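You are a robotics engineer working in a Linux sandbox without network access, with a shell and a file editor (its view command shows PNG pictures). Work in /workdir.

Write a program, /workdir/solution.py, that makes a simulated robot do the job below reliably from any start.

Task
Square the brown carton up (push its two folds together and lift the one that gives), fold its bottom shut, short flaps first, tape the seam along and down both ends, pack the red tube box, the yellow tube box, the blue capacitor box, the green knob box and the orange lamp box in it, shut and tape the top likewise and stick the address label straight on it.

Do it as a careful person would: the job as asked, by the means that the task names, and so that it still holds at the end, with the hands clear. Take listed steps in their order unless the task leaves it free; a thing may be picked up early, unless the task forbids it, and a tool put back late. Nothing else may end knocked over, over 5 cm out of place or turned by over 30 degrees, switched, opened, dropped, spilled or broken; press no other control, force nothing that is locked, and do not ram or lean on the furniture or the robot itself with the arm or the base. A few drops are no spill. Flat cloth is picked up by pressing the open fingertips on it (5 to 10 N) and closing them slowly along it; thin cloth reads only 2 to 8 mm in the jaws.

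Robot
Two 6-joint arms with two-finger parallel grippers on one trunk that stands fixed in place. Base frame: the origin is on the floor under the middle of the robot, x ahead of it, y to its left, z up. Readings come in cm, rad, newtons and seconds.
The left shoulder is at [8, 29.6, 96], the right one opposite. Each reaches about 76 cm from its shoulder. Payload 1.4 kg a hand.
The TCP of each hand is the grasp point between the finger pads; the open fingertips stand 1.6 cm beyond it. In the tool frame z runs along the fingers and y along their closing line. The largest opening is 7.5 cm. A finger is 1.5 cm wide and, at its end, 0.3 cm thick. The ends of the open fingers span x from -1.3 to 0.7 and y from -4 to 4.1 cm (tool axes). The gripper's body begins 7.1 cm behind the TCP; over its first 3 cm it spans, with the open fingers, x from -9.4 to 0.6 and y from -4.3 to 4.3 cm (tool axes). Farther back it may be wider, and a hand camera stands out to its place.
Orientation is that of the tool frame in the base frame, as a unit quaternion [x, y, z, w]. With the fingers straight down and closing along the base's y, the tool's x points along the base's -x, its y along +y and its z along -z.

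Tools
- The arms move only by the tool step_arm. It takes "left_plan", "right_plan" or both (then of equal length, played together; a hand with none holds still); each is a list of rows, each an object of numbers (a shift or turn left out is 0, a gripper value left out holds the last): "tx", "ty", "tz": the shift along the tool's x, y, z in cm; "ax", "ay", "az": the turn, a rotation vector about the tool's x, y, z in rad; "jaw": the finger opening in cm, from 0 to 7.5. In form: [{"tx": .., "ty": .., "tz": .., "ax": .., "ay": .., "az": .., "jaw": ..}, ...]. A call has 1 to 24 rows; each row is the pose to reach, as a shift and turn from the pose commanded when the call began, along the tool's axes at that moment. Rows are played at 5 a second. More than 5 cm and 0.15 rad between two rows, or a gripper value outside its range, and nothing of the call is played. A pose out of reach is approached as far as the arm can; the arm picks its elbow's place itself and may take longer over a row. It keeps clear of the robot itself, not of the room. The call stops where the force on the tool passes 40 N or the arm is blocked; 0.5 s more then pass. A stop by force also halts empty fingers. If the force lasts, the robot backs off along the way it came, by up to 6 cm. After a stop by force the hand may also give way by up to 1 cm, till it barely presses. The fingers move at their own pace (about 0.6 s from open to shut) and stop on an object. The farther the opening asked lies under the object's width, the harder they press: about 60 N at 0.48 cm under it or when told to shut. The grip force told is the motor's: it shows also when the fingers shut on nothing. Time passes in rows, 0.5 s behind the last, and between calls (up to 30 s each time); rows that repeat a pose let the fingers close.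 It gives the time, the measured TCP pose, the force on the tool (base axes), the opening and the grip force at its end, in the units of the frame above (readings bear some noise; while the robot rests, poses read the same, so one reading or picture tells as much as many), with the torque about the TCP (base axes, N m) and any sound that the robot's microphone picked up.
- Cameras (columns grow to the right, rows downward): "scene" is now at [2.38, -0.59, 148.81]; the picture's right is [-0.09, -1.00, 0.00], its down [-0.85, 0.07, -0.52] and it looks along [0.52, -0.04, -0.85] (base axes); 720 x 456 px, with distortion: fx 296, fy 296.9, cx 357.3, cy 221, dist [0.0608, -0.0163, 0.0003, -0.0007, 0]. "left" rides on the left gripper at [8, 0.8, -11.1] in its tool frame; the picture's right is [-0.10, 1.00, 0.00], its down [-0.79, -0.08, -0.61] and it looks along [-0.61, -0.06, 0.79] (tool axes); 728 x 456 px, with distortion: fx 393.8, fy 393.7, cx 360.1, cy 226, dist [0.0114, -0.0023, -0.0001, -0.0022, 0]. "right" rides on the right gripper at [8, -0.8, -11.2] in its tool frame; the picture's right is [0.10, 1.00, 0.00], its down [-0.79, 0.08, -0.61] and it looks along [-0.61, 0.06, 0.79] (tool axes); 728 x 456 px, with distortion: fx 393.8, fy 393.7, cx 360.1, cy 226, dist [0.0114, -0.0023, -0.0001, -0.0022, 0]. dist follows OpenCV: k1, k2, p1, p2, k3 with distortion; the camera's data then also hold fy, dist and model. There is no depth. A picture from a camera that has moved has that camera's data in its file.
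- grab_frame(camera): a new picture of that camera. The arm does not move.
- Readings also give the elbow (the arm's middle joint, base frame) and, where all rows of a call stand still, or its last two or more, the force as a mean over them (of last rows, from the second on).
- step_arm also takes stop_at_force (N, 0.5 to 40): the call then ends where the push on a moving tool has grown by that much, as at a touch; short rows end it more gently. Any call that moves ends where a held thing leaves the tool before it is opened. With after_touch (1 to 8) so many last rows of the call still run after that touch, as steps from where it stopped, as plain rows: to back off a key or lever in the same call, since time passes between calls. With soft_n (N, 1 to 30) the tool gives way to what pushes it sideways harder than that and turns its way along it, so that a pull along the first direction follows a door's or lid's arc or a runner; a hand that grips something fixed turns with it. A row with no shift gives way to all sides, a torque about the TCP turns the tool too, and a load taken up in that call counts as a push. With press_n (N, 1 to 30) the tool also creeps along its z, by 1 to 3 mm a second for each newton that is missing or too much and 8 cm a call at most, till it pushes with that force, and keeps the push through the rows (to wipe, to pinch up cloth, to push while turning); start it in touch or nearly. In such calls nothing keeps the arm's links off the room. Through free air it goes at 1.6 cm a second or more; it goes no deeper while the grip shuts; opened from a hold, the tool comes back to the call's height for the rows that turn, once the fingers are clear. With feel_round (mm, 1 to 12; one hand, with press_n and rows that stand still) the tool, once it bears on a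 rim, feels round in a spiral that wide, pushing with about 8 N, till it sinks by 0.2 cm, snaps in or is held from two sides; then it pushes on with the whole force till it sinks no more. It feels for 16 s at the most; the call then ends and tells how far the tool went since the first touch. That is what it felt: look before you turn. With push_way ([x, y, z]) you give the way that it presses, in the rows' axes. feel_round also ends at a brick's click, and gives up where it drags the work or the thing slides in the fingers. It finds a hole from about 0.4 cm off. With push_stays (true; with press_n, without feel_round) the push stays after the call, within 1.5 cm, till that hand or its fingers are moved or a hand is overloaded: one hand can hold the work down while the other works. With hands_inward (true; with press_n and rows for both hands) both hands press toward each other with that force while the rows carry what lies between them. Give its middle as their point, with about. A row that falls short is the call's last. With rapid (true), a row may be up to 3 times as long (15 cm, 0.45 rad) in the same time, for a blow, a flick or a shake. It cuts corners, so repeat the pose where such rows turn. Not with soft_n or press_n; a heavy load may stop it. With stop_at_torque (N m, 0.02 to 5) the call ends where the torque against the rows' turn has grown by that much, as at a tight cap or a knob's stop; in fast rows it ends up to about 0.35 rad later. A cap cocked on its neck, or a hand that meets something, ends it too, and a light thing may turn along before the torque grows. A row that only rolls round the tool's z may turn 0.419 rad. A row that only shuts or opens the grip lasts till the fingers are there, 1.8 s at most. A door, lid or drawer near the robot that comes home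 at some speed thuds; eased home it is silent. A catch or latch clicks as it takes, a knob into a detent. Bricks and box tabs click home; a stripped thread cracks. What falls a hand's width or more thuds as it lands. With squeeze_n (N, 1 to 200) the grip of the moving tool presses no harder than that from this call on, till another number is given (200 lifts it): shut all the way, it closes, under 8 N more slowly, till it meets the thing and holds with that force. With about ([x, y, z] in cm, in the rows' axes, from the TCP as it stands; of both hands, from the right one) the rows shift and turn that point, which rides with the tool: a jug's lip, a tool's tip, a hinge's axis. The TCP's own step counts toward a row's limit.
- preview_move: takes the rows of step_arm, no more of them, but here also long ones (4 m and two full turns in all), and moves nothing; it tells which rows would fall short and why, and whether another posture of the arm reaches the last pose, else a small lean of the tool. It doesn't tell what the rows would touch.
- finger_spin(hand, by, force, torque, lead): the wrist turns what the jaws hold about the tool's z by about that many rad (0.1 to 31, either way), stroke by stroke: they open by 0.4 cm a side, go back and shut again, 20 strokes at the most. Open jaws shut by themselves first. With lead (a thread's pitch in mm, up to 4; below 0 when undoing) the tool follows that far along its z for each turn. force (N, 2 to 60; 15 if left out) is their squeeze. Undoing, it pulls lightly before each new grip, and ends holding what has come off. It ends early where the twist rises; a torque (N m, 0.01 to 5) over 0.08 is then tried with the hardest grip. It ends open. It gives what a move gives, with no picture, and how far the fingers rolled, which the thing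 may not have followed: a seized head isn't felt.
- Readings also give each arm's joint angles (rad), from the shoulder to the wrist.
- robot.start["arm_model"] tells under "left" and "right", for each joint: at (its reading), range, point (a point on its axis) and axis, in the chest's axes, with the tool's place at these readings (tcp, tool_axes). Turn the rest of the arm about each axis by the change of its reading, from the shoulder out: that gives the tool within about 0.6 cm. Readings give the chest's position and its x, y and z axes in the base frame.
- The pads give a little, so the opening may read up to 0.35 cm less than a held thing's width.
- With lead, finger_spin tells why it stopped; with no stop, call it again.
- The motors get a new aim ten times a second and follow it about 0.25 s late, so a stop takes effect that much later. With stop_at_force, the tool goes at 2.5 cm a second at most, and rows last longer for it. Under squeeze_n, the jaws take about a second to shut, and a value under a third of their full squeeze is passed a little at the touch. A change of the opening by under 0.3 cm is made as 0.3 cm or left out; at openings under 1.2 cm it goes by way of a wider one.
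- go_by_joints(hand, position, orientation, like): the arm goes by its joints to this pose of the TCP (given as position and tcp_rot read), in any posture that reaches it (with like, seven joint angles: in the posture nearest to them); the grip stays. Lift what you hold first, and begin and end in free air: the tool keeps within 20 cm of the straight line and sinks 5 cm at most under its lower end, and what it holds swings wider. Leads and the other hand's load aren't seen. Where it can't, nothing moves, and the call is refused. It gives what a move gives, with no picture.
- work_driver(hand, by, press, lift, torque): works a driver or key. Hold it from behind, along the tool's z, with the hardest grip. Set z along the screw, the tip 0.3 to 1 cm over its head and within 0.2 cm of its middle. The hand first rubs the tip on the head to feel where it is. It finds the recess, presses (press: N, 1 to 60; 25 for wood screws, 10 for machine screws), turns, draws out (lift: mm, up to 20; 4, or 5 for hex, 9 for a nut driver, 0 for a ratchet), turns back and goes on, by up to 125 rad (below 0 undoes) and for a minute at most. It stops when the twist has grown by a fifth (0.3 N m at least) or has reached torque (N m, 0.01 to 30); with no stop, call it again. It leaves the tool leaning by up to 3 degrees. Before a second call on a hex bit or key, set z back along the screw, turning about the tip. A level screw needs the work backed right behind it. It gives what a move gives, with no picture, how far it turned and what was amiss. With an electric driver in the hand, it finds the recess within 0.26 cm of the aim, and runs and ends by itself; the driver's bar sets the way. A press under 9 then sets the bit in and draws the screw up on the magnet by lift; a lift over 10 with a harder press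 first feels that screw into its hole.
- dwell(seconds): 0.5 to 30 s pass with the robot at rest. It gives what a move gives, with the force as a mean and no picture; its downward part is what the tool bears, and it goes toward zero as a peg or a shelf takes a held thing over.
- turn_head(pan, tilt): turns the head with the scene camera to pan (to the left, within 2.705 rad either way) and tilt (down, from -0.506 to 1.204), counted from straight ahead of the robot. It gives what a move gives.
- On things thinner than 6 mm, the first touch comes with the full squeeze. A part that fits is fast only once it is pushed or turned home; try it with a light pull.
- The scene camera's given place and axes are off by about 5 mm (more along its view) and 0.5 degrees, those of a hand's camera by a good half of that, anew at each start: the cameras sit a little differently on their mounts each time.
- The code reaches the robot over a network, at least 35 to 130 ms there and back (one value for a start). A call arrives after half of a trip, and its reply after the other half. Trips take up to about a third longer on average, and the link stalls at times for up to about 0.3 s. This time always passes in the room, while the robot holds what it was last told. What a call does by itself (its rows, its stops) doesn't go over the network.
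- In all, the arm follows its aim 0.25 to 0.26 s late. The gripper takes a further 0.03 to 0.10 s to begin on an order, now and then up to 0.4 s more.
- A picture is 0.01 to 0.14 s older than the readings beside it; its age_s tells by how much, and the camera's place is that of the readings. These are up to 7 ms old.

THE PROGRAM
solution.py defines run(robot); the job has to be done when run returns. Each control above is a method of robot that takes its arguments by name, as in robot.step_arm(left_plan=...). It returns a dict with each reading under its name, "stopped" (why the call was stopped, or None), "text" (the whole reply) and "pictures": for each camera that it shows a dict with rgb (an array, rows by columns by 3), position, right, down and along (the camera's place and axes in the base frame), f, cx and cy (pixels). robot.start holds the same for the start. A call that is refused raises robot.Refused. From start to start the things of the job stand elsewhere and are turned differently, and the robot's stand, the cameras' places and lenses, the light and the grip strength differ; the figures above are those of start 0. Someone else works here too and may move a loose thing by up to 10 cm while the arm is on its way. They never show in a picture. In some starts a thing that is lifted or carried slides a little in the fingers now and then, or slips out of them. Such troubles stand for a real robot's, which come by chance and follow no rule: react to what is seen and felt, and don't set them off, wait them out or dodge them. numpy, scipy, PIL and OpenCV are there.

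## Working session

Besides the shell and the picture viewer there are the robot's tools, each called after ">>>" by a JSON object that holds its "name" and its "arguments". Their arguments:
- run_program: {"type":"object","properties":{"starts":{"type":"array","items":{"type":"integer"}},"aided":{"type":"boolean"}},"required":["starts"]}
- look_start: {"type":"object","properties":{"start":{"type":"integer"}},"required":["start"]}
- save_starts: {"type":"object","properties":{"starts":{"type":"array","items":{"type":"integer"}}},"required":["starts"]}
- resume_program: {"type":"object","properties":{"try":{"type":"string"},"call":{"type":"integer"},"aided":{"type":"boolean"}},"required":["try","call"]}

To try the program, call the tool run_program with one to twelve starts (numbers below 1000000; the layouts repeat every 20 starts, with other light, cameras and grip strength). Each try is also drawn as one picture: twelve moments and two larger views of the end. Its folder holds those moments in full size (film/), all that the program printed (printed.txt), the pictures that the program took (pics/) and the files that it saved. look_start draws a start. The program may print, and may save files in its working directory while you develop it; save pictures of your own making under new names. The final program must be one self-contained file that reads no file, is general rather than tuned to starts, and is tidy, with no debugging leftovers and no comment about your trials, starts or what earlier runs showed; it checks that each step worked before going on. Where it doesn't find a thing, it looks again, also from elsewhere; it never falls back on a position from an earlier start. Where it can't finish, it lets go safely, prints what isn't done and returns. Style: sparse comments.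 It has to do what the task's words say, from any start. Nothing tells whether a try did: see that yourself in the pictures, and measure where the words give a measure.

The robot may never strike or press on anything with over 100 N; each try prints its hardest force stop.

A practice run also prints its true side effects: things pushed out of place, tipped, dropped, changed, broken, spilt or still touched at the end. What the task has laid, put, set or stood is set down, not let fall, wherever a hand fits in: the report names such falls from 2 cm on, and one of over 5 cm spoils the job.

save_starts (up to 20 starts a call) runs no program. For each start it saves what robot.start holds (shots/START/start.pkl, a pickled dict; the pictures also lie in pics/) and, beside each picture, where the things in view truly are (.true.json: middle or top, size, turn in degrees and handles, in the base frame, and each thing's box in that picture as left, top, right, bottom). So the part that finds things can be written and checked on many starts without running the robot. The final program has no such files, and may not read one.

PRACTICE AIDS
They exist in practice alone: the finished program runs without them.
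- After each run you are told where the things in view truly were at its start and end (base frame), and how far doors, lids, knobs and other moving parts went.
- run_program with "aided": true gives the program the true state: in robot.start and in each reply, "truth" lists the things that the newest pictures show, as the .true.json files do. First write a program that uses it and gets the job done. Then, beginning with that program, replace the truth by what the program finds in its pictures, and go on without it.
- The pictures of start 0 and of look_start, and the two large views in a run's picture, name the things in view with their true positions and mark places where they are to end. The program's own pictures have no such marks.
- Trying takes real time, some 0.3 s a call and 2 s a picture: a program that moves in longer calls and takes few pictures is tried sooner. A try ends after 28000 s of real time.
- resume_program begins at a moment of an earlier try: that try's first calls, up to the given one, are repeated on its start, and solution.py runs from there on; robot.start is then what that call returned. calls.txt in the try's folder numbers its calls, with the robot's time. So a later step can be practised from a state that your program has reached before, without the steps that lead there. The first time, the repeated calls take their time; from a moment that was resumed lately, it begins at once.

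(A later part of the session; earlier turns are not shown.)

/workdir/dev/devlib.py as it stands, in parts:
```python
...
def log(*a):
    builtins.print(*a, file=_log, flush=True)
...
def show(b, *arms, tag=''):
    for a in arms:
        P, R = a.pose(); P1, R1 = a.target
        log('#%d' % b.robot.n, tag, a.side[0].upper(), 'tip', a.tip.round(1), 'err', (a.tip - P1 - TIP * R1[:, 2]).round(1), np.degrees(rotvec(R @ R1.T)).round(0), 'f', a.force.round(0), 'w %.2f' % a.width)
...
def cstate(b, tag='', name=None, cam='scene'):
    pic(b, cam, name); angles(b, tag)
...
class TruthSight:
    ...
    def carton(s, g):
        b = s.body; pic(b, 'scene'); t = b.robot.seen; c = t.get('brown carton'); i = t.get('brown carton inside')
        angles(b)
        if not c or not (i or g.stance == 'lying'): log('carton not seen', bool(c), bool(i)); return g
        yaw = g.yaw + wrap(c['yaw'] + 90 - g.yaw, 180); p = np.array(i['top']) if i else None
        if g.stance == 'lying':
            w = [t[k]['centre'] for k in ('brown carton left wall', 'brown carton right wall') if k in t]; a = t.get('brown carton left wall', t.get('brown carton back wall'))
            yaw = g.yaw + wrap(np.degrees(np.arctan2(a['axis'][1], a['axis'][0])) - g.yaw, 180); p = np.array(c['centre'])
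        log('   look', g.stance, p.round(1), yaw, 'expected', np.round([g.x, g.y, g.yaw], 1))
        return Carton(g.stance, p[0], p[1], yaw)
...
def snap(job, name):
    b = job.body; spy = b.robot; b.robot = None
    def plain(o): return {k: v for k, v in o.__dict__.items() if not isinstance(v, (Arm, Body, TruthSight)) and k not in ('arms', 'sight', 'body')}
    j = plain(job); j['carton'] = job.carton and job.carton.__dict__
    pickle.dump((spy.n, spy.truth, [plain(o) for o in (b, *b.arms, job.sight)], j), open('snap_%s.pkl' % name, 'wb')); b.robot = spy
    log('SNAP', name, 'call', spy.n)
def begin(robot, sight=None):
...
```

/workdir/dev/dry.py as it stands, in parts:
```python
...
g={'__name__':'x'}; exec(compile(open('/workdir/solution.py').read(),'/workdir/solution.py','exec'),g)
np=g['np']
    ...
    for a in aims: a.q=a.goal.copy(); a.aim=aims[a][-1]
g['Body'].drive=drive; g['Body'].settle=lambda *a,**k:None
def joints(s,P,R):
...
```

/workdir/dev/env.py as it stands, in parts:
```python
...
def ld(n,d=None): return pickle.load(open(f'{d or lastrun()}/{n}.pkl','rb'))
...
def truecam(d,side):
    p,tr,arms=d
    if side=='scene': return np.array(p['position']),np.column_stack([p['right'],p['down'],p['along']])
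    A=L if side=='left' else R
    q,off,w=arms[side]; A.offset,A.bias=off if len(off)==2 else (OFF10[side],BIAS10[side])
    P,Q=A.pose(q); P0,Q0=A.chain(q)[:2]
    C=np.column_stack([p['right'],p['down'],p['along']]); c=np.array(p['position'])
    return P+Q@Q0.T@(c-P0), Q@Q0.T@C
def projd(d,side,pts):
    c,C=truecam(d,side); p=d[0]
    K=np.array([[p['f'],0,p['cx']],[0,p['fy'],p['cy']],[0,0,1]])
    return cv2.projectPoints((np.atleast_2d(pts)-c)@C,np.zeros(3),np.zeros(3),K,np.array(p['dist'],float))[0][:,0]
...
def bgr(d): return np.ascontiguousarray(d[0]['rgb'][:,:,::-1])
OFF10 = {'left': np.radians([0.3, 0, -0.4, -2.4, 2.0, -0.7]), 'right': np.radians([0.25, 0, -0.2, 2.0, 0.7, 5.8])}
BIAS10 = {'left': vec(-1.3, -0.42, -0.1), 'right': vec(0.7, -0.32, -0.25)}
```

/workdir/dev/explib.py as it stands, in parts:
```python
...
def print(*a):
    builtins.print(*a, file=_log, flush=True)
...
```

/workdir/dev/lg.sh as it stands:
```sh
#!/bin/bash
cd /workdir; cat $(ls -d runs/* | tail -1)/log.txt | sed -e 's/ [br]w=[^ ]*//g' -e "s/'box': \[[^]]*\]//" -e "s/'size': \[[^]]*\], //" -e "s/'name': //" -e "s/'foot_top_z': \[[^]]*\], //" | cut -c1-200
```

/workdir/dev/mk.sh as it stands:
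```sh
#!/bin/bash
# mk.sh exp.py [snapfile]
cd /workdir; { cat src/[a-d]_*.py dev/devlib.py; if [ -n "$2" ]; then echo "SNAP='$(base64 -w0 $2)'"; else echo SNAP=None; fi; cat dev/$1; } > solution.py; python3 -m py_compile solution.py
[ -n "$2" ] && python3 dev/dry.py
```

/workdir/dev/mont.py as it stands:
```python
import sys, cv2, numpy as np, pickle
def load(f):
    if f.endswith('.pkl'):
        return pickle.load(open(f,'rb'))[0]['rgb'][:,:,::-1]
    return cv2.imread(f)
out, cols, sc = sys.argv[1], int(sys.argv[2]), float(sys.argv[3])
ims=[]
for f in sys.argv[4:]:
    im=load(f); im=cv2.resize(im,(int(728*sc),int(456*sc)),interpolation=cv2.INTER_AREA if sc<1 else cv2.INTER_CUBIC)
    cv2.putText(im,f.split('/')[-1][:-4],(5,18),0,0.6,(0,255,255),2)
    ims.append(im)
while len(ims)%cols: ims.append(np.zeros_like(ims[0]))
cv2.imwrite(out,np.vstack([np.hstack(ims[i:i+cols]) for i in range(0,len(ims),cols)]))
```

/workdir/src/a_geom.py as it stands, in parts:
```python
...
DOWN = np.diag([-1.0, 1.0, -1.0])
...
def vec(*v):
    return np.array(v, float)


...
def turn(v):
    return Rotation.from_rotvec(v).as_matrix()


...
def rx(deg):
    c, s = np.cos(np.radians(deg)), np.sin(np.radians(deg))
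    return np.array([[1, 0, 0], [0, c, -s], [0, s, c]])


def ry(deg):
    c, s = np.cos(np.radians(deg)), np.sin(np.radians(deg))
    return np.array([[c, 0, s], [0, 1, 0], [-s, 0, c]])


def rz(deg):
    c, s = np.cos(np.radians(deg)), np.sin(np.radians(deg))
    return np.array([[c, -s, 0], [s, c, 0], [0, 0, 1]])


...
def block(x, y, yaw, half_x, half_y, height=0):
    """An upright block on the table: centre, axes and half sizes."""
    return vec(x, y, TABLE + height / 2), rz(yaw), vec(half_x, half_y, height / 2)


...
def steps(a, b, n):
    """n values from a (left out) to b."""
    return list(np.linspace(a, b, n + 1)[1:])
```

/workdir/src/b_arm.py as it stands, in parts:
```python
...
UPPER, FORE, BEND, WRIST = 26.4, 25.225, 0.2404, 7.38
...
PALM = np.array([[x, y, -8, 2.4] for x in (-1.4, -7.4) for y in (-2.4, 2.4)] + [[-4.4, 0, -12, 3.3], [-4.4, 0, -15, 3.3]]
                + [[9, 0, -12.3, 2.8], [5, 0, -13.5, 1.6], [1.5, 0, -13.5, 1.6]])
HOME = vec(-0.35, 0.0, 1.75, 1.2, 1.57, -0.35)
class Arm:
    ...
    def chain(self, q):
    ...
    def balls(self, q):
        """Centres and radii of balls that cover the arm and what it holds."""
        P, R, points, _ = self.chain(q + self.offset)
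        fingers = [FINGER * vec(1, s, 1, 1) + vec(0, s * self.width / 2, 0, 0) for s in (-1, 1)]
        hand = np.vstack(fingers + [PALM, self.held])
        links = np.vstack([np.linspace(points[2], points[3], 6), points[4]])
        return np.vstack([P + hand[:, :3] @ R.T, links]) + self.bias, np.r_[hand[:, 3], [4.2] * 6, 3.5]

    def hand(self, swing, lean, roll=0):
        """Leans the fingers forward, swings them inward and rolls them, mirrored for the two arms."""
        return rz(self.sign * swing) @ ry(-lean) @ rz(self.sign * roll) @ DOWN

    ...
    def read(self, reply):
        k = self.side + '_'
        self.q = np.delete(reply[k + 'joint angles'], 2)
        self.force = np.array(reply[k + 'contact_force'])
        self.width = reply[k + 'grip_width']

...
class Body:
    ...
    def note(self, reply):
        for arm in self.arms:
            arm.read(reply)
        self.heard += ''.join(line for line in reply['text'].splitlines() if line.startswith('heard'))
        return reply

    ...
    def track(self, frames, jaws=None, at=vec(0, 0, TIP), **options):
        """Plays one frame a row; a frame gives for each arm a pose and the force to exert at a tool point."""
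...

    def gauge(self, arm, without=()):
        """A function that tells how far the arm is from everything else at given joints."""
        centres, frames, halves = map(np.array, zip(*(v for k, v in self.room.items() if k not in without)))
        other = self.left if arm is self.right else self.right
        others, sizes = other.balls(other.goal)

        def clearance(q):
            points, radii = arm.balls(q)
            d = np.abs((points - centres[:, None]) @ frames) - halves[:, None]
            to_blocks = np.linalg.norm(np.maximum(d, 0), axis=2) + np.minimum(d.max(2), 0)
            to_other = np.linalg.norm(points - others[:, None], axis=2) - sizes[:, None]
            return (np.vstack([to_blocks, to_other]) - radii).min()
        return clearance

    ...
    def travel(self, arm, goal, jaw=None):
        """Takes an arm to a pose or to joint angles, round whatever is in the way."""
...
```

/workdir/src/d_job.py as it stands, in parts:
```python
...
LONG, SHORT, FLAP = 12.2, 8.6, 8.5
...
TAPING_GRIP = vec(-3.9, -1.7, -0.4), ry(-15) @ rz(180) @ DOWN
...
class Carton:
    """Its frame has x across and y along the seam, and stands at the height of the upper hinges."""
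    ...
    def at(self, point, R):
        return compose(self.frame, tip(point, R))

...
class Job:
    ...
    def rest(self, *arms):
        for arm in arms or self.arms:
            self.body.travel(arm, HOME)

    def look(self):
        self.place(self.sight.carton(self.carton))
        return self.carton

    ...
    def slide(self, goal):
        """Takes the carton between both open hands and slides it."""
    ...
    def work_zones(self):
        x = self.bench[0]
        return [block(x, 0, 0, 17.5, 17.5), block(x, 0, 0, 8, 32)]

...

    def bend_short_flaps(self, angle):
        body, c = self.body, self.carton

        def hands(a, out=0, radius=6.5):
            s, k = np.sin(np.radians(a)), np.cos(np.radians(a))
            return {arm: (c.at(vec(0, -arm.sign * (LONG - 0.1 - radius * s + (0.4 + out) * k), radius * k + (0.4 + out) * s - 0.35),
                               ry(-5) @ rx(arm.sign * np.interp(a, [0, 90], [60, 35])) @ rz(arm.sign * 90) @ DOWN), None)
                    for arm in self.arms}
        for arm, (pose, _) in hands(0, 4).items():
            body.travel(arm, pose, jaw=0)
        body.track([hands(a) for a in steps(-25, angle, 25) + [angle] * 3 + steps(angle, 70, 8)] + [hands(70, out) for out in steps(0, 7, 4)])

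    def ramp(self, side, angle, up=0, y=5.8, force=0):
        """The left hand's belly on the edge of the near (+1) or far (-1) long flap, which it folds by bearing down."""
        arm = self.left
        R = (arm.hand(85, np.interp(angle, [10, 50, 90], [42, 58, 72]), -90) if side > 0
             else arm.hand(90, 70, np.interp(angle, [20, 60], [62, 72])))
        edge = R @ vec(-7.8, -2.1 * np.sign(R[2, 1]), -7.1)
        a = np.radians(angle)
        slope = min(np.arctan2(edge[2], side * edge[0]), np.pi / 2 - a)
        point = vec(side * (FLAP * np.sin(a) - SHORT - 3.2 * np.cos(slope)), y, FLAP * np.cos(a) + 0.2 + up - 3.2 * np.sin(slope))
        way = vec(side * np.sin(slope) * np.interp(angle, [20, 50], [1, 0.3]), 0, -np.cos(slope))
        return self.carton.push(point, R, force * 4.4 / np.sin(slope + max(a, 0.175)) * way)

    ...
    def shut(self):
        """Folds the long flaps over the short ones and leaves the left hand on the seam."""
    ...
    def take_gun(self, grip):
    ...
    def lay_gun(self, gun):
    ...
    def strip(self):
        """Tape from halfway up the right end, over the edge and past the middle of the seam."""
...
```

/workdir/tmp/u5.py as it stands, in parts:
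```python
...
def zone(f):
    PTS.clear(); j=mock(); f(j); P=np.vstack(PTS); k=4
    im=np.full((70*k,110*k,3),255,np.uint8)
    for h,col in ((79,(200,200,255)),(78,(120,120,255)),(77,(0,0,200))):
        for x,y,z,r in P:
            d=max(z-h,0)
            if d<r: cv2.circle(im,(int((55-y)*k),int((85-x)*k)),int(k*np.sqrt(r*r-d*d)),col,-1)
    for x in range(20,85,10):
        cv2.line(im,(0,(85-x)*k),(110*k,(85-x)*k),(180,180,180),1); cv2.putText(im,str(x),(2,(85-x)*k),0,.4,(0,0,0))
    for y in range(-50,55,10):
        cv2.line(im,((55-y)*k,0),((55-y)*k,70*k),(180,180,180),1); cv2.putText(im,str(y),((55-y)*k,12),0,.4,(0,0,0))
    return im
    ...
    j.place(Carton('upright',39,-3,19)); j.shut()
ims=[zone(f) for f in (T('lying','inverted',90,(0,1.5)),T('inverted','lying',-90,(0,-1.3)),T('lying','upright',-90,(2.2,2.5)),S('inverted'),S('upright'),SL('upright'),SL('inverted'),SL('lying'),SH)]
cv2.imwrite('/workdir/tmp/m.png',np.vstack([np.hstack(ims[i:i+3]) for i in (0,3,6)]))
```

```bash
cd /workdir; bash dev/lg.sh; ls $(ls -d runs/* | tail -1)/*.pkl | xargs -n1 basename | tr '\n' ' '
```

```text
    red [36.6, 27.8, 76.0] -92.0 0 True
    yellow [56.9, 22.3, 76.0] -165.0 0 True
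    blue [56.7, 34.2, 75.5] 75.0 0 True
    green [62.1, 24.1, 75.6] -75.0 0 True
    orange [38.5, -36.7, 75.5] -170.0 0 True
    red [36.6, 27.8, 76.0] -92.0 0 True
    red [36.6, 27.8, 76.0] -92.0 0 True
    yellow [56.9, 22.3, 76.0] -165.0 0 True
    yellow [56.9, 22.3, 76.0] -165.0 0 True
(array([39. , 42.3, 76. ]), array([[1., 0., 0.],
       [0., 1., 0.],
       [0., 0., 1.]]), array([5., 2., 2.]))
    CARTON ([50.7, 0.7, 87.6], 95.0, 90) bbf=90 lbf=90 ltf=0 lw=88 rbf=90 rtf=-0
   look inverted [42.1 -0.1 92.1] 5.0 expected [42.1 -0.1  5. ]
    CARTON ([41.9, -0.4, 91.5], 95.0, 180) fbf=90 lbf=90 ltf=0 lw=88 rbf=90 rtf=-0
   look lying [41.9 -0.4 91.5] 5.14276455788422 expected [41.  0.  0.]
    CARTON ([31.2, -0.2, 79.2], 91.0, 90) ftf=0 lbf=90 ltf=0 lw=88 rbf=90 rtf=-0
carton not seen True False
SNAP upright call 352
    red [39.2, 42.1, 76.0] -91.0 0 True
    red [39.2, 42.1, 76.0] -91.0 0 True
#372  L tip [38.5 -5.9 98.8] err [ 0.4 -0.1  0.2] [-0. -1.  0.] f [ 0. -0. -4.] w 4.88
#372  R tip [ 31.6 -41.1  98.4] err [-0.1 -0.4  0.6] [-1. -0.  0.] f [ 0. -0. -2.] w 4.00
red {'red tube box', 'centre': [38.0, -4.8, 76.7], 'yaw': 180.0, 'tilt': 0, 'foot_top_z': [74.7, 78.7]}
    yellow [49.3, 39.6, 76.0] 0.0 0 True
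    yellow [49.3, 39.6, 76.0] 0.0 0 True
#394  L tip [44.1 -5.9 99.5] err [ 0.6 -0.1  0.8] [-1. -1.  0.] f [ 7. -5.  2.] w 4.92
#394  R tip [ 31.7 -41.2  98.7] err [-0.  -0.5  0.9] [-1. -1.  0.] f [ 0.  0. -1.] w 4.00
yellow {'yellow tube box', 'centre': [42.9, -4.8, 76.7], 'yaw': -180.0, 'tilt': 0, 'foot_top_z': [74.7, 78.7]}
    blue [56.7, 34.2, 75.5] 75.0 0 True
    blue [56.7, 34.2, 75.5] 75.0 0 True
#415  L tip [38.7 -6.4 99.7] err [ 0.7 -0.6  1.1] [-2. -1.  0.] f [ 1. -0. -3.] w 5.40
#415  R tip [ 31.7 -41.3  98.8] err [-0.1 -0.6  1. ] [-1. -1.  0.] f [ 1. -1. -1.] w 4.00
blue {'blue capacitor box', 'centre': [37.6, -4.3, 80.2], 'yaw': -1.0, 'tilt': 0, 'foot_top_z': [78.7, 81.7]}
    orange [38.5, -36.7, 75.5] -170.0 0 True
    orange [38.5, -36.7, 75.5] -170.0 0 True
#438  L tip [ 30.2  41.5 100.3] err [-1.3 -0.   2.1] [2. 3. 2.] f [3. 0. 2.] w 5.40
#438  R tip [41.3  5.8 98.8] err [0.3 0.  0.2] [ 0. -1.  0.] f [6. 6. 3.] w 4.40
orange {'orange lamp box', 'centre': [40.9, 4.8, 76.2], 'yaw': 0.0, 'tilt': 0, 'foot_top_z': [74.7, 77.7]}
    CARTON ([31.2, -0.2, 79.2], 91.0, 90) ftf=0 lbf=90 ltf=0 lw=88 rbf=90 rtf=-0
carton not seen True False
SNAP packed call 442
p281_scene.pkl p282_scene.pkl p283_scene.pkl p284_scene.pkl p285_scene.pkl p286_scene.pkl p289_left.pkl p303_scene.pkl p307_left.pkl p324_scene.pkl p339_scene.pkl p352_scene.pkl p353_scene.pkl p356_left.pkl p373_left.pkl p374_scene.pkl p378_left.pkl p395_left.pkl p396_scene.pkl p399_left.pkl p416_left.pkl p419_scene.pkl p422_right.pkl p439_right.pkl p442_scene.pkl snap_packed.pkl snap_upright.pkl 
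```

```bash
cd /workdir; cat > dev/tr.py <<'EOF'
import sys,glob,pickle
d=sys.argv[2] if len(sys.argv)>2 else sorted(glob.glob('/workdir/runs/*'))[-1]
for f in sorted(glob.glob(d+'/p*.pkl')):
    t=pickle.load(open(f,'rb'))[1]; t=t['things'] if isinstance(t,dict) else t
    for x in t or []:
        if sys.argv[1] in x['name']: print(f.split('/')[-1],x['name'],x.get('centre'),x.get('yaw'),x.get('tilt'))
EOF
python3 dev/tr.py gun; D=runs/051_start10; python3 dev/mont.py tmp/m.png 2 1 $D/p339_scene.pkl $D/p442_scene.pkl $D/p422_right.pkl $D/p439_right.pkl $D/p416_left.pkl $D/p378_left.pkl
```

```text
p281_scene.pkl red tape gun [49.9, -43.1, 76.9] 66.0 0
p282_scene.pkl red tape gun [49.9, -43.1, 76.9] 66.0 0
p283_scene.pkl red tape gun [49.9, -43.1, 76.9] 66.0 0
p284_scene.pkl red tape gun [49.9, -43.1, 76.9] 66.0 0
p285_scene.pkl red tape gun [49.9, -43.1, 76.9] 66.0 0
p286_scene.pkl red tape gun [49.9, -43.1, 76.9] 66.0 0
p289_left.pkl red tape gun [49.9, -43.1, 76.9] 66.0 0
p303_scene.pkl red tape gun [49.9, -43.1, 76.9] 66.0 0
p324_scene.pkl red tape gun [49.9, -43.1, 76.9] 66.0 0
p339_scene.pkl red tape gun [49.0, -42.8, 76.9] 59.0 0
p352_scene.pkl red tape gun [49.0, -43.1, 76.9] 58.0 0
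p353_scene.pkl red tape gun [49.0, -43.1, 76.9] 58.0 0
p356_left.pkl red tape gun [49.0, -43.1, 76.9] 58.0 0
p374_scene.pkl red tape gun [49.0, -43.1, 76.9] 58.0 0
p378_left.pkl red tape gun [49.0, -43.1, 76.9] 58.0 0
p395_left.pkl red tape gun [49.0, -43.1, 76.9] 58.0 0
p399_left.pkl red tape gun [49.0, -43.1, 76.9] 58.0 0
p419_scene.pkl red tape gun [49.0, -43.1, 76.9] 58.0 0
p422_right.pkl red tape gun [49.0, -43.1, 76.9] 58.0 0
p442_scene.pkl red tape gun [49.0, -43.1, 76.9] 58.0 0
```

View /workdir/tmp/m.png

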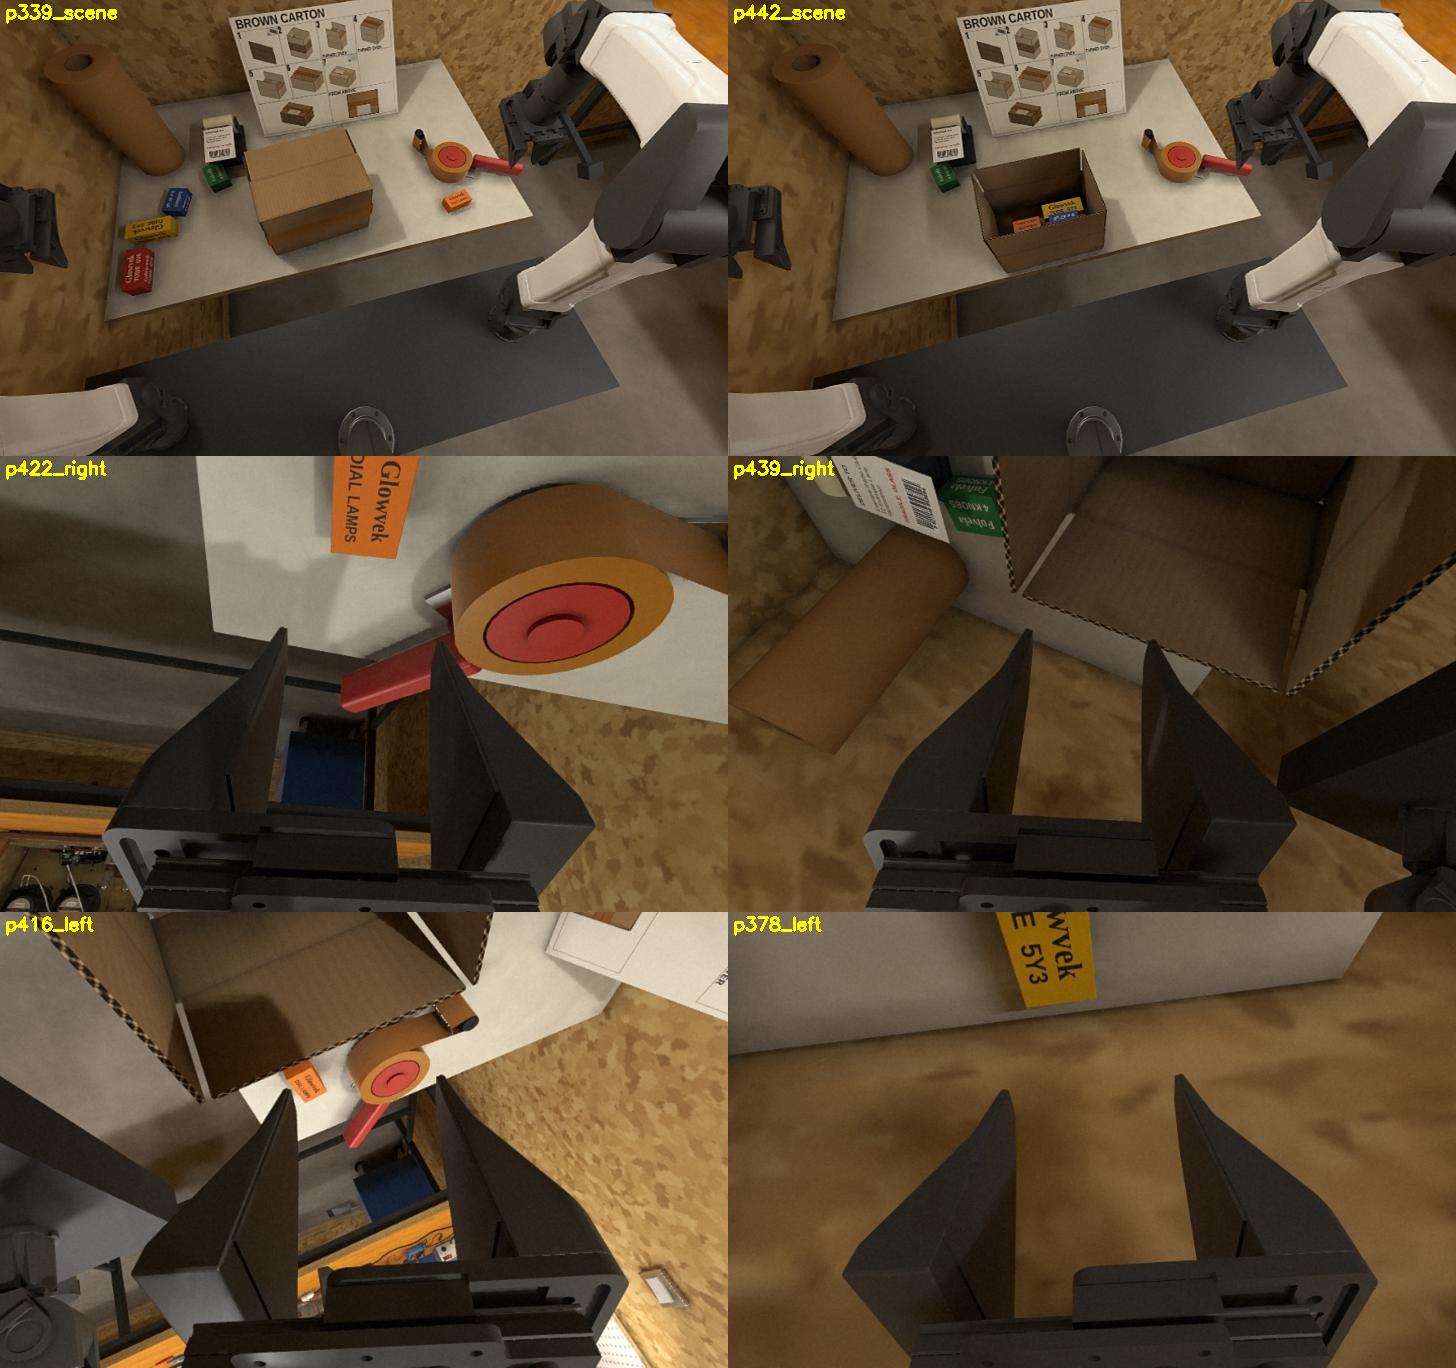

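```bash
cd /workdir; cat > tmp/u6.py <<'EOF'
exec(open('/workdir/dev/env.py').read())
import glob
def draw(d,cam,box,sc=2.5):
    im=cv2.resize(bgr(d),None,fx=sc,fy=sc,interpolation=cv2.INTER_CUBIC); im=(255*(im/255.)**0.6).astype(np.uint8)
    c,C=truecam(d,cam)
    for A in (L,R):
        if A.side==cam: continue
        q,off,w=d[2][A.side]; A.offset,A.bias=off if len(off)==2 else (OFF10[A.side],BIAS10[A.side]); A.width=w
        P,r=A.balls(q); uv=projd(d,cam,P)
        for p,u,rr in zip(P,uv,r):
            z=(p-c)@C[:,2]
            if z>3: cv2.circle(im,(int(u[0]*sc),int(u[1]*sc)),int(rr*d[0]['f']/z*sc),(0,255,0),1,cv2.LINE_AA)
    x0,y0,x1,y1=[int(v*sc) for v in box]; return im[y0:y1,x0:x1]
fs=sorted(glob.glob('/workdir/runs/029_start10/*.pkl')); print([f.split('/')[-1] for f in fs])
a=draw(ld('p442_scene'),'scene',(430,0,720,300)); b=draw(ld('p266_scene','/workdir/runs/050_start10'),'scene',(300,0,590,300))
cv2.imwrite('/workdir/tmp/m.png',np.hstack([a,b]))
EOF
python3 tmp/u6.py; ls runs/051_start10/film
```

```text
['snap_S.pkl', 't1.pkl', 't2.pkl', 't3.pkl', 't4.pkl']
00_444s.png
01_495s.png
02_540s.png
03_540s.png
04_540s.png
05_565s.png
06_606s.png
07_661s.png
08_714s.png
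09_788s.png
10_829s.png
11_872s.png
```

View /workdir/tmp/m.png

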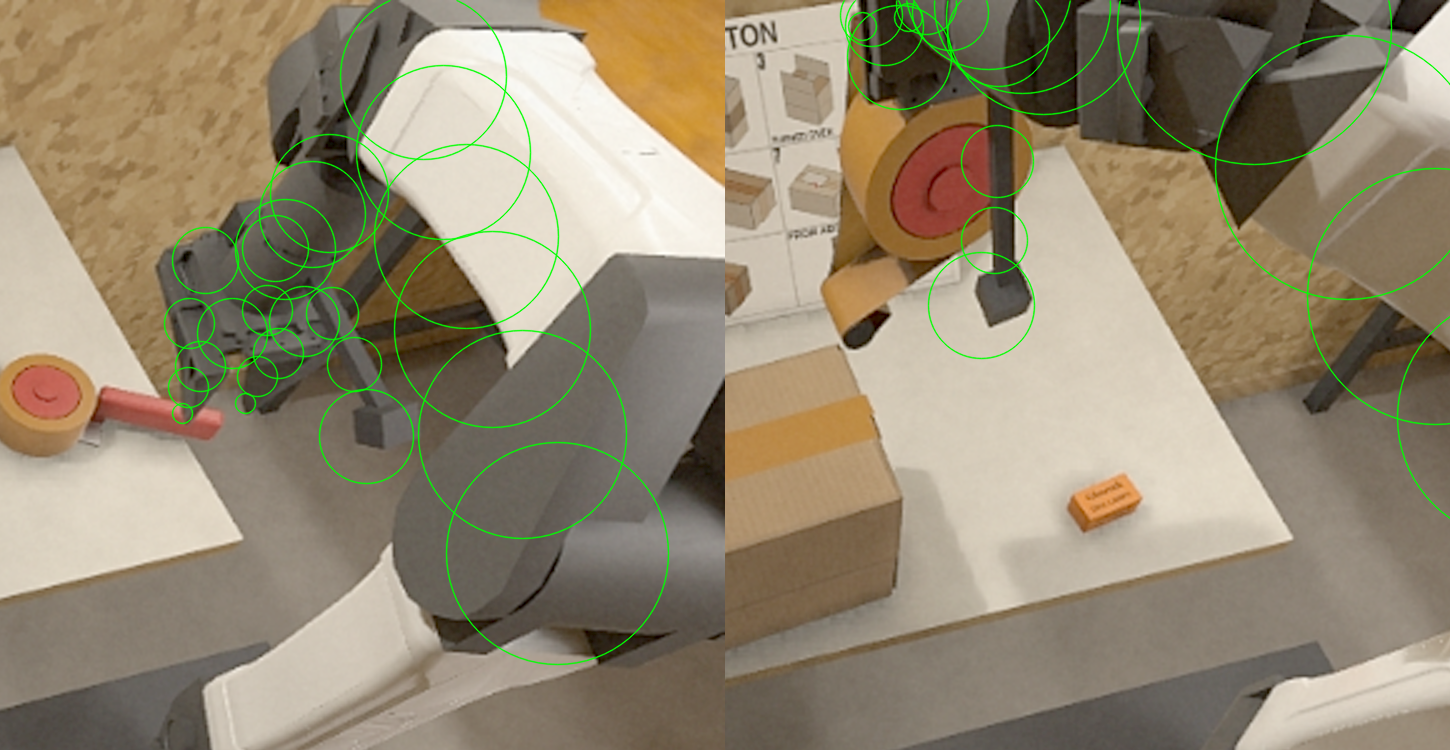

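View /workdir/runs/051_start10/film.png

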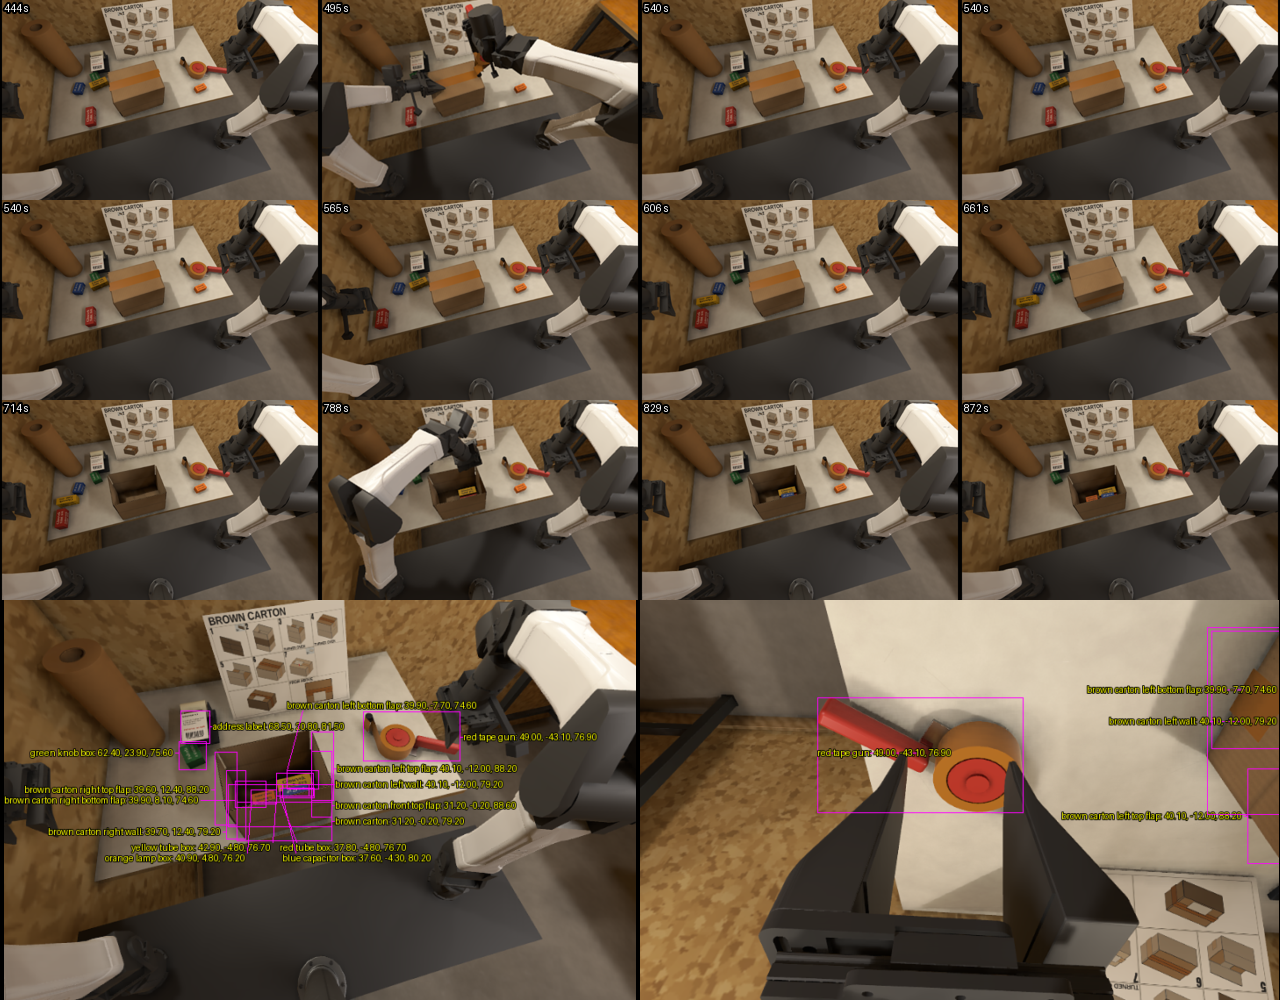

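```bash
cd /workdir; python3 - <<'EOF'
s=open('src/b_arm.py').read()
s=s.replace("        P, R, points, _ = self.chain(q + self.offset)\n","        P, R, (_, _, elbow, pitch, wrist, _), spins = self.chain(q + self.offset)\n")
s=s.replace("""        links = np.vstack([np.linspace(points[2], points[3], 6), points[4]])
        return np.vstack([P + hand[:, :3] @ R.T, links]) + self.bias, np.r_[hand[:, 3], [4.2] * 6, 3.5]""",
"""        knee = pitch + turn(BEND * spins[2]) @ (elbow - pitch)
        motor = wrist - 4.3 * self.sign * spins[4]
        links = np.vstack([elbow, np.linspace(knee, pitch, 6), (pitch + motor) / 2, motor, wrist])
        return np.vstack([P + hand[:, :3] @ R.T, links]) + self.bias, np.r_[hand[:, 3], [4.5] * 7, 4, 4, 3.5]""")
s=s.replace("[[9, 0, -12.3, 2.8], [5, 0, -13.5, 1.6], [1.5, 0, -13.5, 1.6]]","[[9, 0, -12.3, 2.3], [5, 0, -13, 1.4], [1.5, 0, -13, 1.4]]")
open('src/b_arm.py','w').write(s)
EOF
sed -i '/^fs=/,$d' tmp/u6.py; cat >> tmp/u6.py <<'EOF'
D='/workdir/runs/'
ims=[draw(ld('p442_scene'),'scene',(430,0,720,300),1.7),draw(ld('p266_scene',D+'050_start10'),'scene',(300,0,590,300),1.7),draw(ld('t2',D+'029_start10'),'scene',(300,20,590,320),1.7),
draw(ld('t2',D+'029_start10'),'scene',(60,80,350,380),1.7),draw(ld('p374_scene'),'scene',(100,0,390,300),1.7),draw(ld('t4',D+'029_start10'),'scene',(300,20,590,320),1.7)]
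ims=[cv2.resize(i,(493,510)) for i in ims]
cv2.imwrite('/workdir/tmp/m.png',np.vstack([np.hstack(ims[:3]),np.hstack(ims[3:])]))
EOF
python3 tmp/u6.py
```

```text
(no output)
```

View /workdir/tmp/m.png

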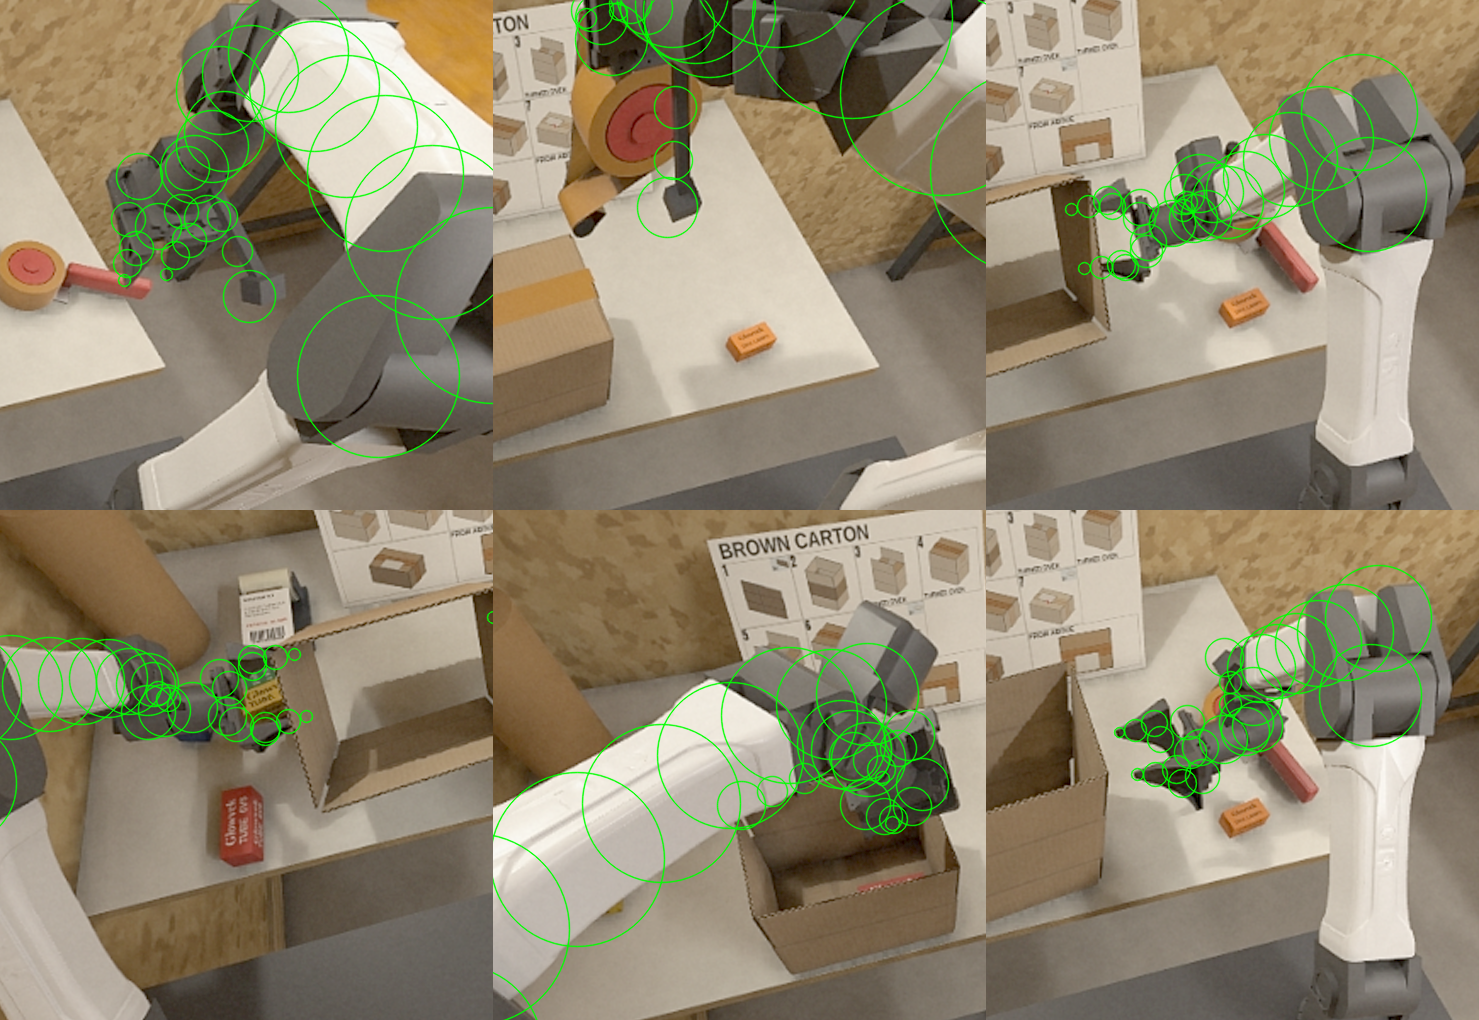

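```bash
cd /workdir; python3 - <<'EOF'
s=open('src/b_arm.py').read()
s=s.replace("""        motor = wrist - 4.3 * self.sign * spins[4]
        links = np.vstack([elbow, np.linspace(knee, pitch, 6), (pitch + motor) / 2, motor, wrist])
        return np.vstack([P + hand[:, :3] @ R.T, links]) + self.bias, np.r_[hand[:, 3], [4.5] * 7, 4, 4, 3.5]""",
"""        motor = -self.sign * spins[4]
        links = np.vstack([elbow, np.linspace(knee, pitch, 6), (pitch + wrist) / 2 + 3 * motor, np.linspace(wrist, wrist + 6 * motor, 3)])
        return np.vstack([P + hand[:, :3] @ R.T, links]) + self.bias, np.r_[hand[:, 3], [4.5] * 7, [3.6] * 4]""")
open('src/b_arm.py','w').write(s)
EOF
sed -i 's/((79,(200,200,255)),(78,(120,120,255)),(77,(0,0,200)))/((82,(200,255,200)),(80,(200,200,255)),(78,(120,120,255)),(75,(0,0,200)))/; s/(2.2,2.5)/(2.6,2.5)/' tmp/u5.py; python3 tmp/u5.py; python3 - <<'EOF'
import cv2; im=cv2.imread('/workdir/tmp/m.png'); cv2.imwrite('/workdir/tmp/m.png',im[:560])
EOF
```

```text
(no output)
```

View /workdir/tmp/m.png

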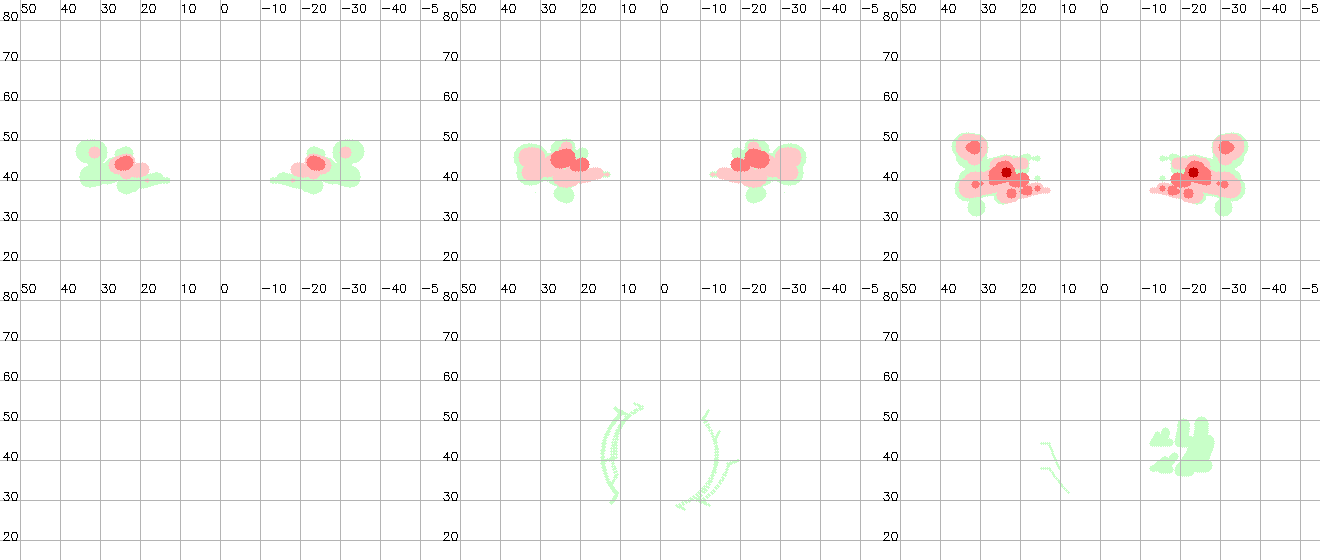

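```bash
cd /workdir; python3 - <<'EOF'
s=open('src/d_job.py').read()
old=s[s.index("    def bend_short_flaps"):s.index("    def ramp(")]
new='''    def bend_short_flaps(self, left, right):
        """Creases both short flaps inward to these angles, far enough that they stay low."""
        body, c = self.body, self.carton

        def hand(arm, a, out):
            s, k = np.sin(np.radians(a)), np.cos(np.radians(a))
            return c.at(vec(0, -arm.sign * (LONG - 0.1 - 6.5 * s + (0.4 + out) * k), 6.5 * k + (0.4 + out) * s - 0.35),
                        ry(-5) @ rx(arm.sign * np.interp(a, [0, 90], [60, 35])) @ rz(arm.sign * 90) @ DOWN)

        def hands(a, out=0):
            return {arm: (hand(arm, min(a, most), out), None) for arm, most in zip(self.arms, (left, right))}
        for arm, (pose, _) in hands(0, 4).items():
            body.travel(arm, pose, jaw=0)
        body.track([hands(a) for a in steps(-25, max(left, right), 25)])
        body.wait(12)
        body.track([hands(a) for a in steps(max(left, right), 65, 8)] + [hands(65, out) for out in steps(0, 7, 4)])

'''
s=s.replace(old,new)
s=s.replace("block(x, 0, 0, 8, 32)]","block(x + 2, 0, 0, 9.5, 34)]")
open('src/d_job.py','w').write(s)
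s=open('src/b_arm.py').read()
s=s.replace("    def gauge(self","    def wait(self, seconds):\n        self.note(self.robot.dwell(seconds=seconds))\n\n    def gauge(self")
open('src/b_arm.py','w').write(s)
s=open('dev/devlib.py').read()
s=s.replace("        if not c or not (i or g.stance == 'lying'): log('carton not seen', bool(c), bool(i)); return g\n","        if not c: log('carton not seen'); return g\n        if not i:\n            n = rz(c['yaw'] + 90) @ X; p = np.array(c['centre']); i = {'top': p + 8.6 * n * np.sign(n @ (g.middle - p))}\n")
open('dev/devlib.py','w').write(s)
s=open('dev/dry.py').read()
s=s.replace("g['Body'].settle=","g['Body'].wait=g['Body'].settle=")
open('dev/dry.py','w').write(s)
EOF
cat > dev/e39.py <<'EOF'
def run(robot):
    job, b, L, R = begin(robot); b.room.pop('gun'); b.room.pop('green'); job.look()
    job.bend_short_flaps(125, 102); job.rest(); job.look()
    job.slide(Carton('upright', 39.5, -3, 19)); job.rest(); job.look(); snap(job, 'tshort')
    job.shut(); cstate(b); snap(job, 'tshut')
    job.take_gun(TAPING_GRIP)
    log(job.strip()); show(b, R); cstate(b)
    job.lay_gun((vec(50, -45, 76.9), rz(65))); job.rest(); job.look(); snap(job, 'ttaped')
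EOF
bash dev/mk.sh e39.py runs/051_start10/snap_packed.pkl
```

```text
NEAR 0.3 table right take_gun:735 body.move(arm, pose, speed=1)
NEAR -0.7 table right take_gun:736 body.jaws({arm: 0}, squeeze_n=200)
NEAR -0.1 platform left let_go:722 self.body.press({self.left: 0 * Z}, 3, at=vec(-3.5
NEAR -0.3 table right lay_gun:757 body.move(arm, pose)
NEAR -0.4 table right lay_gun:758 body.jaws({arm: 5.5})
rows 871 1 s
```

>>> {"name": "resume_program", "arguments": {"try": "051_start10", "call": 442, "aided": true}}

```text
start 10: the program crashed; ended at 1004 s after 67 calls; force stops 2, the hardest at 45 N; side effects: none; picture: runs/052_start10/film.png
truly, at the start (base frame, cm): brown carton middle [49.0, -0.7, 74.2], turned -90.0 degrees; red tube box middle [36.5, 17.1, 76.0], turned -71.0 degrees; brown carton inside top [44.5, -0.7, 82.8], turned -90.0 degrees; yellow tube box middle [49.8, 18.7, 76.0], turned -156.0 degrees; blue capacitor box middle [56.7, 34.2, 75.5], turned 75.0 degrees; green knob box middle [59.4, 24.4, 75.6], turned -100.0 degrees; orange lamp box middle [38.5, -36.7, 75.5], turned -170.0 degrees; address label middle [68.5, 20.8, 81.5], turned -90.0 degrees; brown carton back bottom flap middle [39.6, -17.7, 75.2], turned to 0.0 degrees (shut 90.0, open 0.0); brown carton front bottom flap middle [39.6, -0.7, 74.2], turned to 0.0 degrees (shut 90.0, open 0.0); brown carton left bottom flap middle [40.0, 2.8, 74.9], turned to 0.0 degrees (shut 90.0, open 0.0); brown carton back wall middle [49.0, -17.7, 75.2], turned to 178.0 degrees (shut 90.0, open 0.0); brown carton left wall middle [49.0, 2.8, 74.9], turned to 2.0 degrees (shut 90.0, open 0.0); brown carton back top flap middle [58.4, -17.7, 75.2], turned to 0.0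 degrees (shut 90.0, open 0.0); brown carton left top flap middle [58.0, 2.8, 74.9], turned to 0.0 degrees (shut 90.0, open 0.0); brown carton front top flap middle [58.4, -0.7, 74.2], turned to 0.0 degrees (shut 90.0, open 0.0)
truly, at the end (base frame, cm): brown carton middle [46.7, -8.6, 91.5], turned 98.0 degrees; red tube box middle [39.9, 40.4, 76.0], turned -102.0 degrees; brown carton inside top [42.3, -9.2, 82.9], turned 98.0 degrees; yellow tube box middle [49.3, 39.6, 76.0], turned 1.0 degrees; blue capacitor box middle [56.7, 34.2, 75.5], turned 75.0 degrees; green knob box middle [62.3, 23.9, 75.6], turned -75.0 degrees; orange lamp box middle [38.5, -36.7, 75.5], turned -170.0 degrees; address label middle [68.5, 20.8, 81.5], turned -90.0 degrees; brown carton front bottom flap middle [41.7, -9.3, 87.2], turned to 90.1 degrees (shut 90.0, open 0.0); brown carton left bottom flap middle [43.1, -16.8, 83.0], turned to 89.9 degrees (shut 90.0, open 0.0); brown carton back bottom flap middle [41.6, -8.7, 78.5], turned to 90.1 degrees (shut 90.0, open 0.0); brown carton right bottom flap middle [40.9, -1.2, 82.7], turned to 89.9 degrees (shut 90.0, open 0.0); brown carton left wall middle [48.3, -20.4, 82.8], turned to 87.9 degrees (shut 90.0, open 0.0); brown carton front top flap middle [56.0, -7.4, 91.5], turned to 0.3 degrees (shut 90.0, open 0.0); brown carton right wall middle [45.0, 3.7, 82.8], turned to 87.9 degrees (shut 90.0, open 0.0); brown carton left top flap middle [57.2, -19.2, 82.8], turned to 0.0 degrees (shut 90.0, open 0.0)
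truly, parts that move: brown carton back bottom flap turns from 90 (shut) to 0 (open) degrees: 0 at the start, 0 to 90.3 on the way, 90.1 at the end; brown carton front bottom flap turns from 90 (shut) to 0 (open) degrees: 0 at the start, 0 to 90.2 on the way, 90.1 at the end; brown carton left bottom flap turns from 90 (shut) to 0 (open) degrees: 0 at the start, 0 to 90 on the way, 89.9 at the end; brown carton back wall turns from 90 (shut) to 0 (open) degrees: 178 at the start, 92 to 178 on the way, 92.1 at the end; brown carton left wall turns from 90 (shut) to 0 (open) degrees: 2 at the start, 2 to 88 on the way, 87.9 at the end; brown carton back top flap turns from 90 (shut) to 0 (open) degrees: 0 at the start, 0 to 1.3 on the way, 1.2 at the end; brown carton left top flap turns from 90 (shut) to 0 (open) degrees: 0 at the start, 0 to 0 on the way, 0 at the end; brown carton front top flap turns from 90 (shut) to 0 (open) degrees: 0 at the start, 0 to 0.3 on the way, 0.3 at the end
Traceback (most recent call last):
  File "solution.py", line 889, in run
    job.take_gun(TAPING_GRIP)
    ~~~~~~~~~~~~^^^^^^^^^^^^^
  File "solution.py", line 739, in take_gun
    self.hold_gun(self.sight.gun_grip(grip))
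                  ~~~~~~~~~~~~~~~~~~~^^^^^^
  File "solution.py", line 853, in gun_grip
    b = s.body; pic(b, 'right'); g = b.robot.seen['red tape gun']; P, Q = b.right.pose()
                                     ~~~~~~~~~~~~^^^^^^^^^^^^^^^^
KeyError: 'red tape gun'
```

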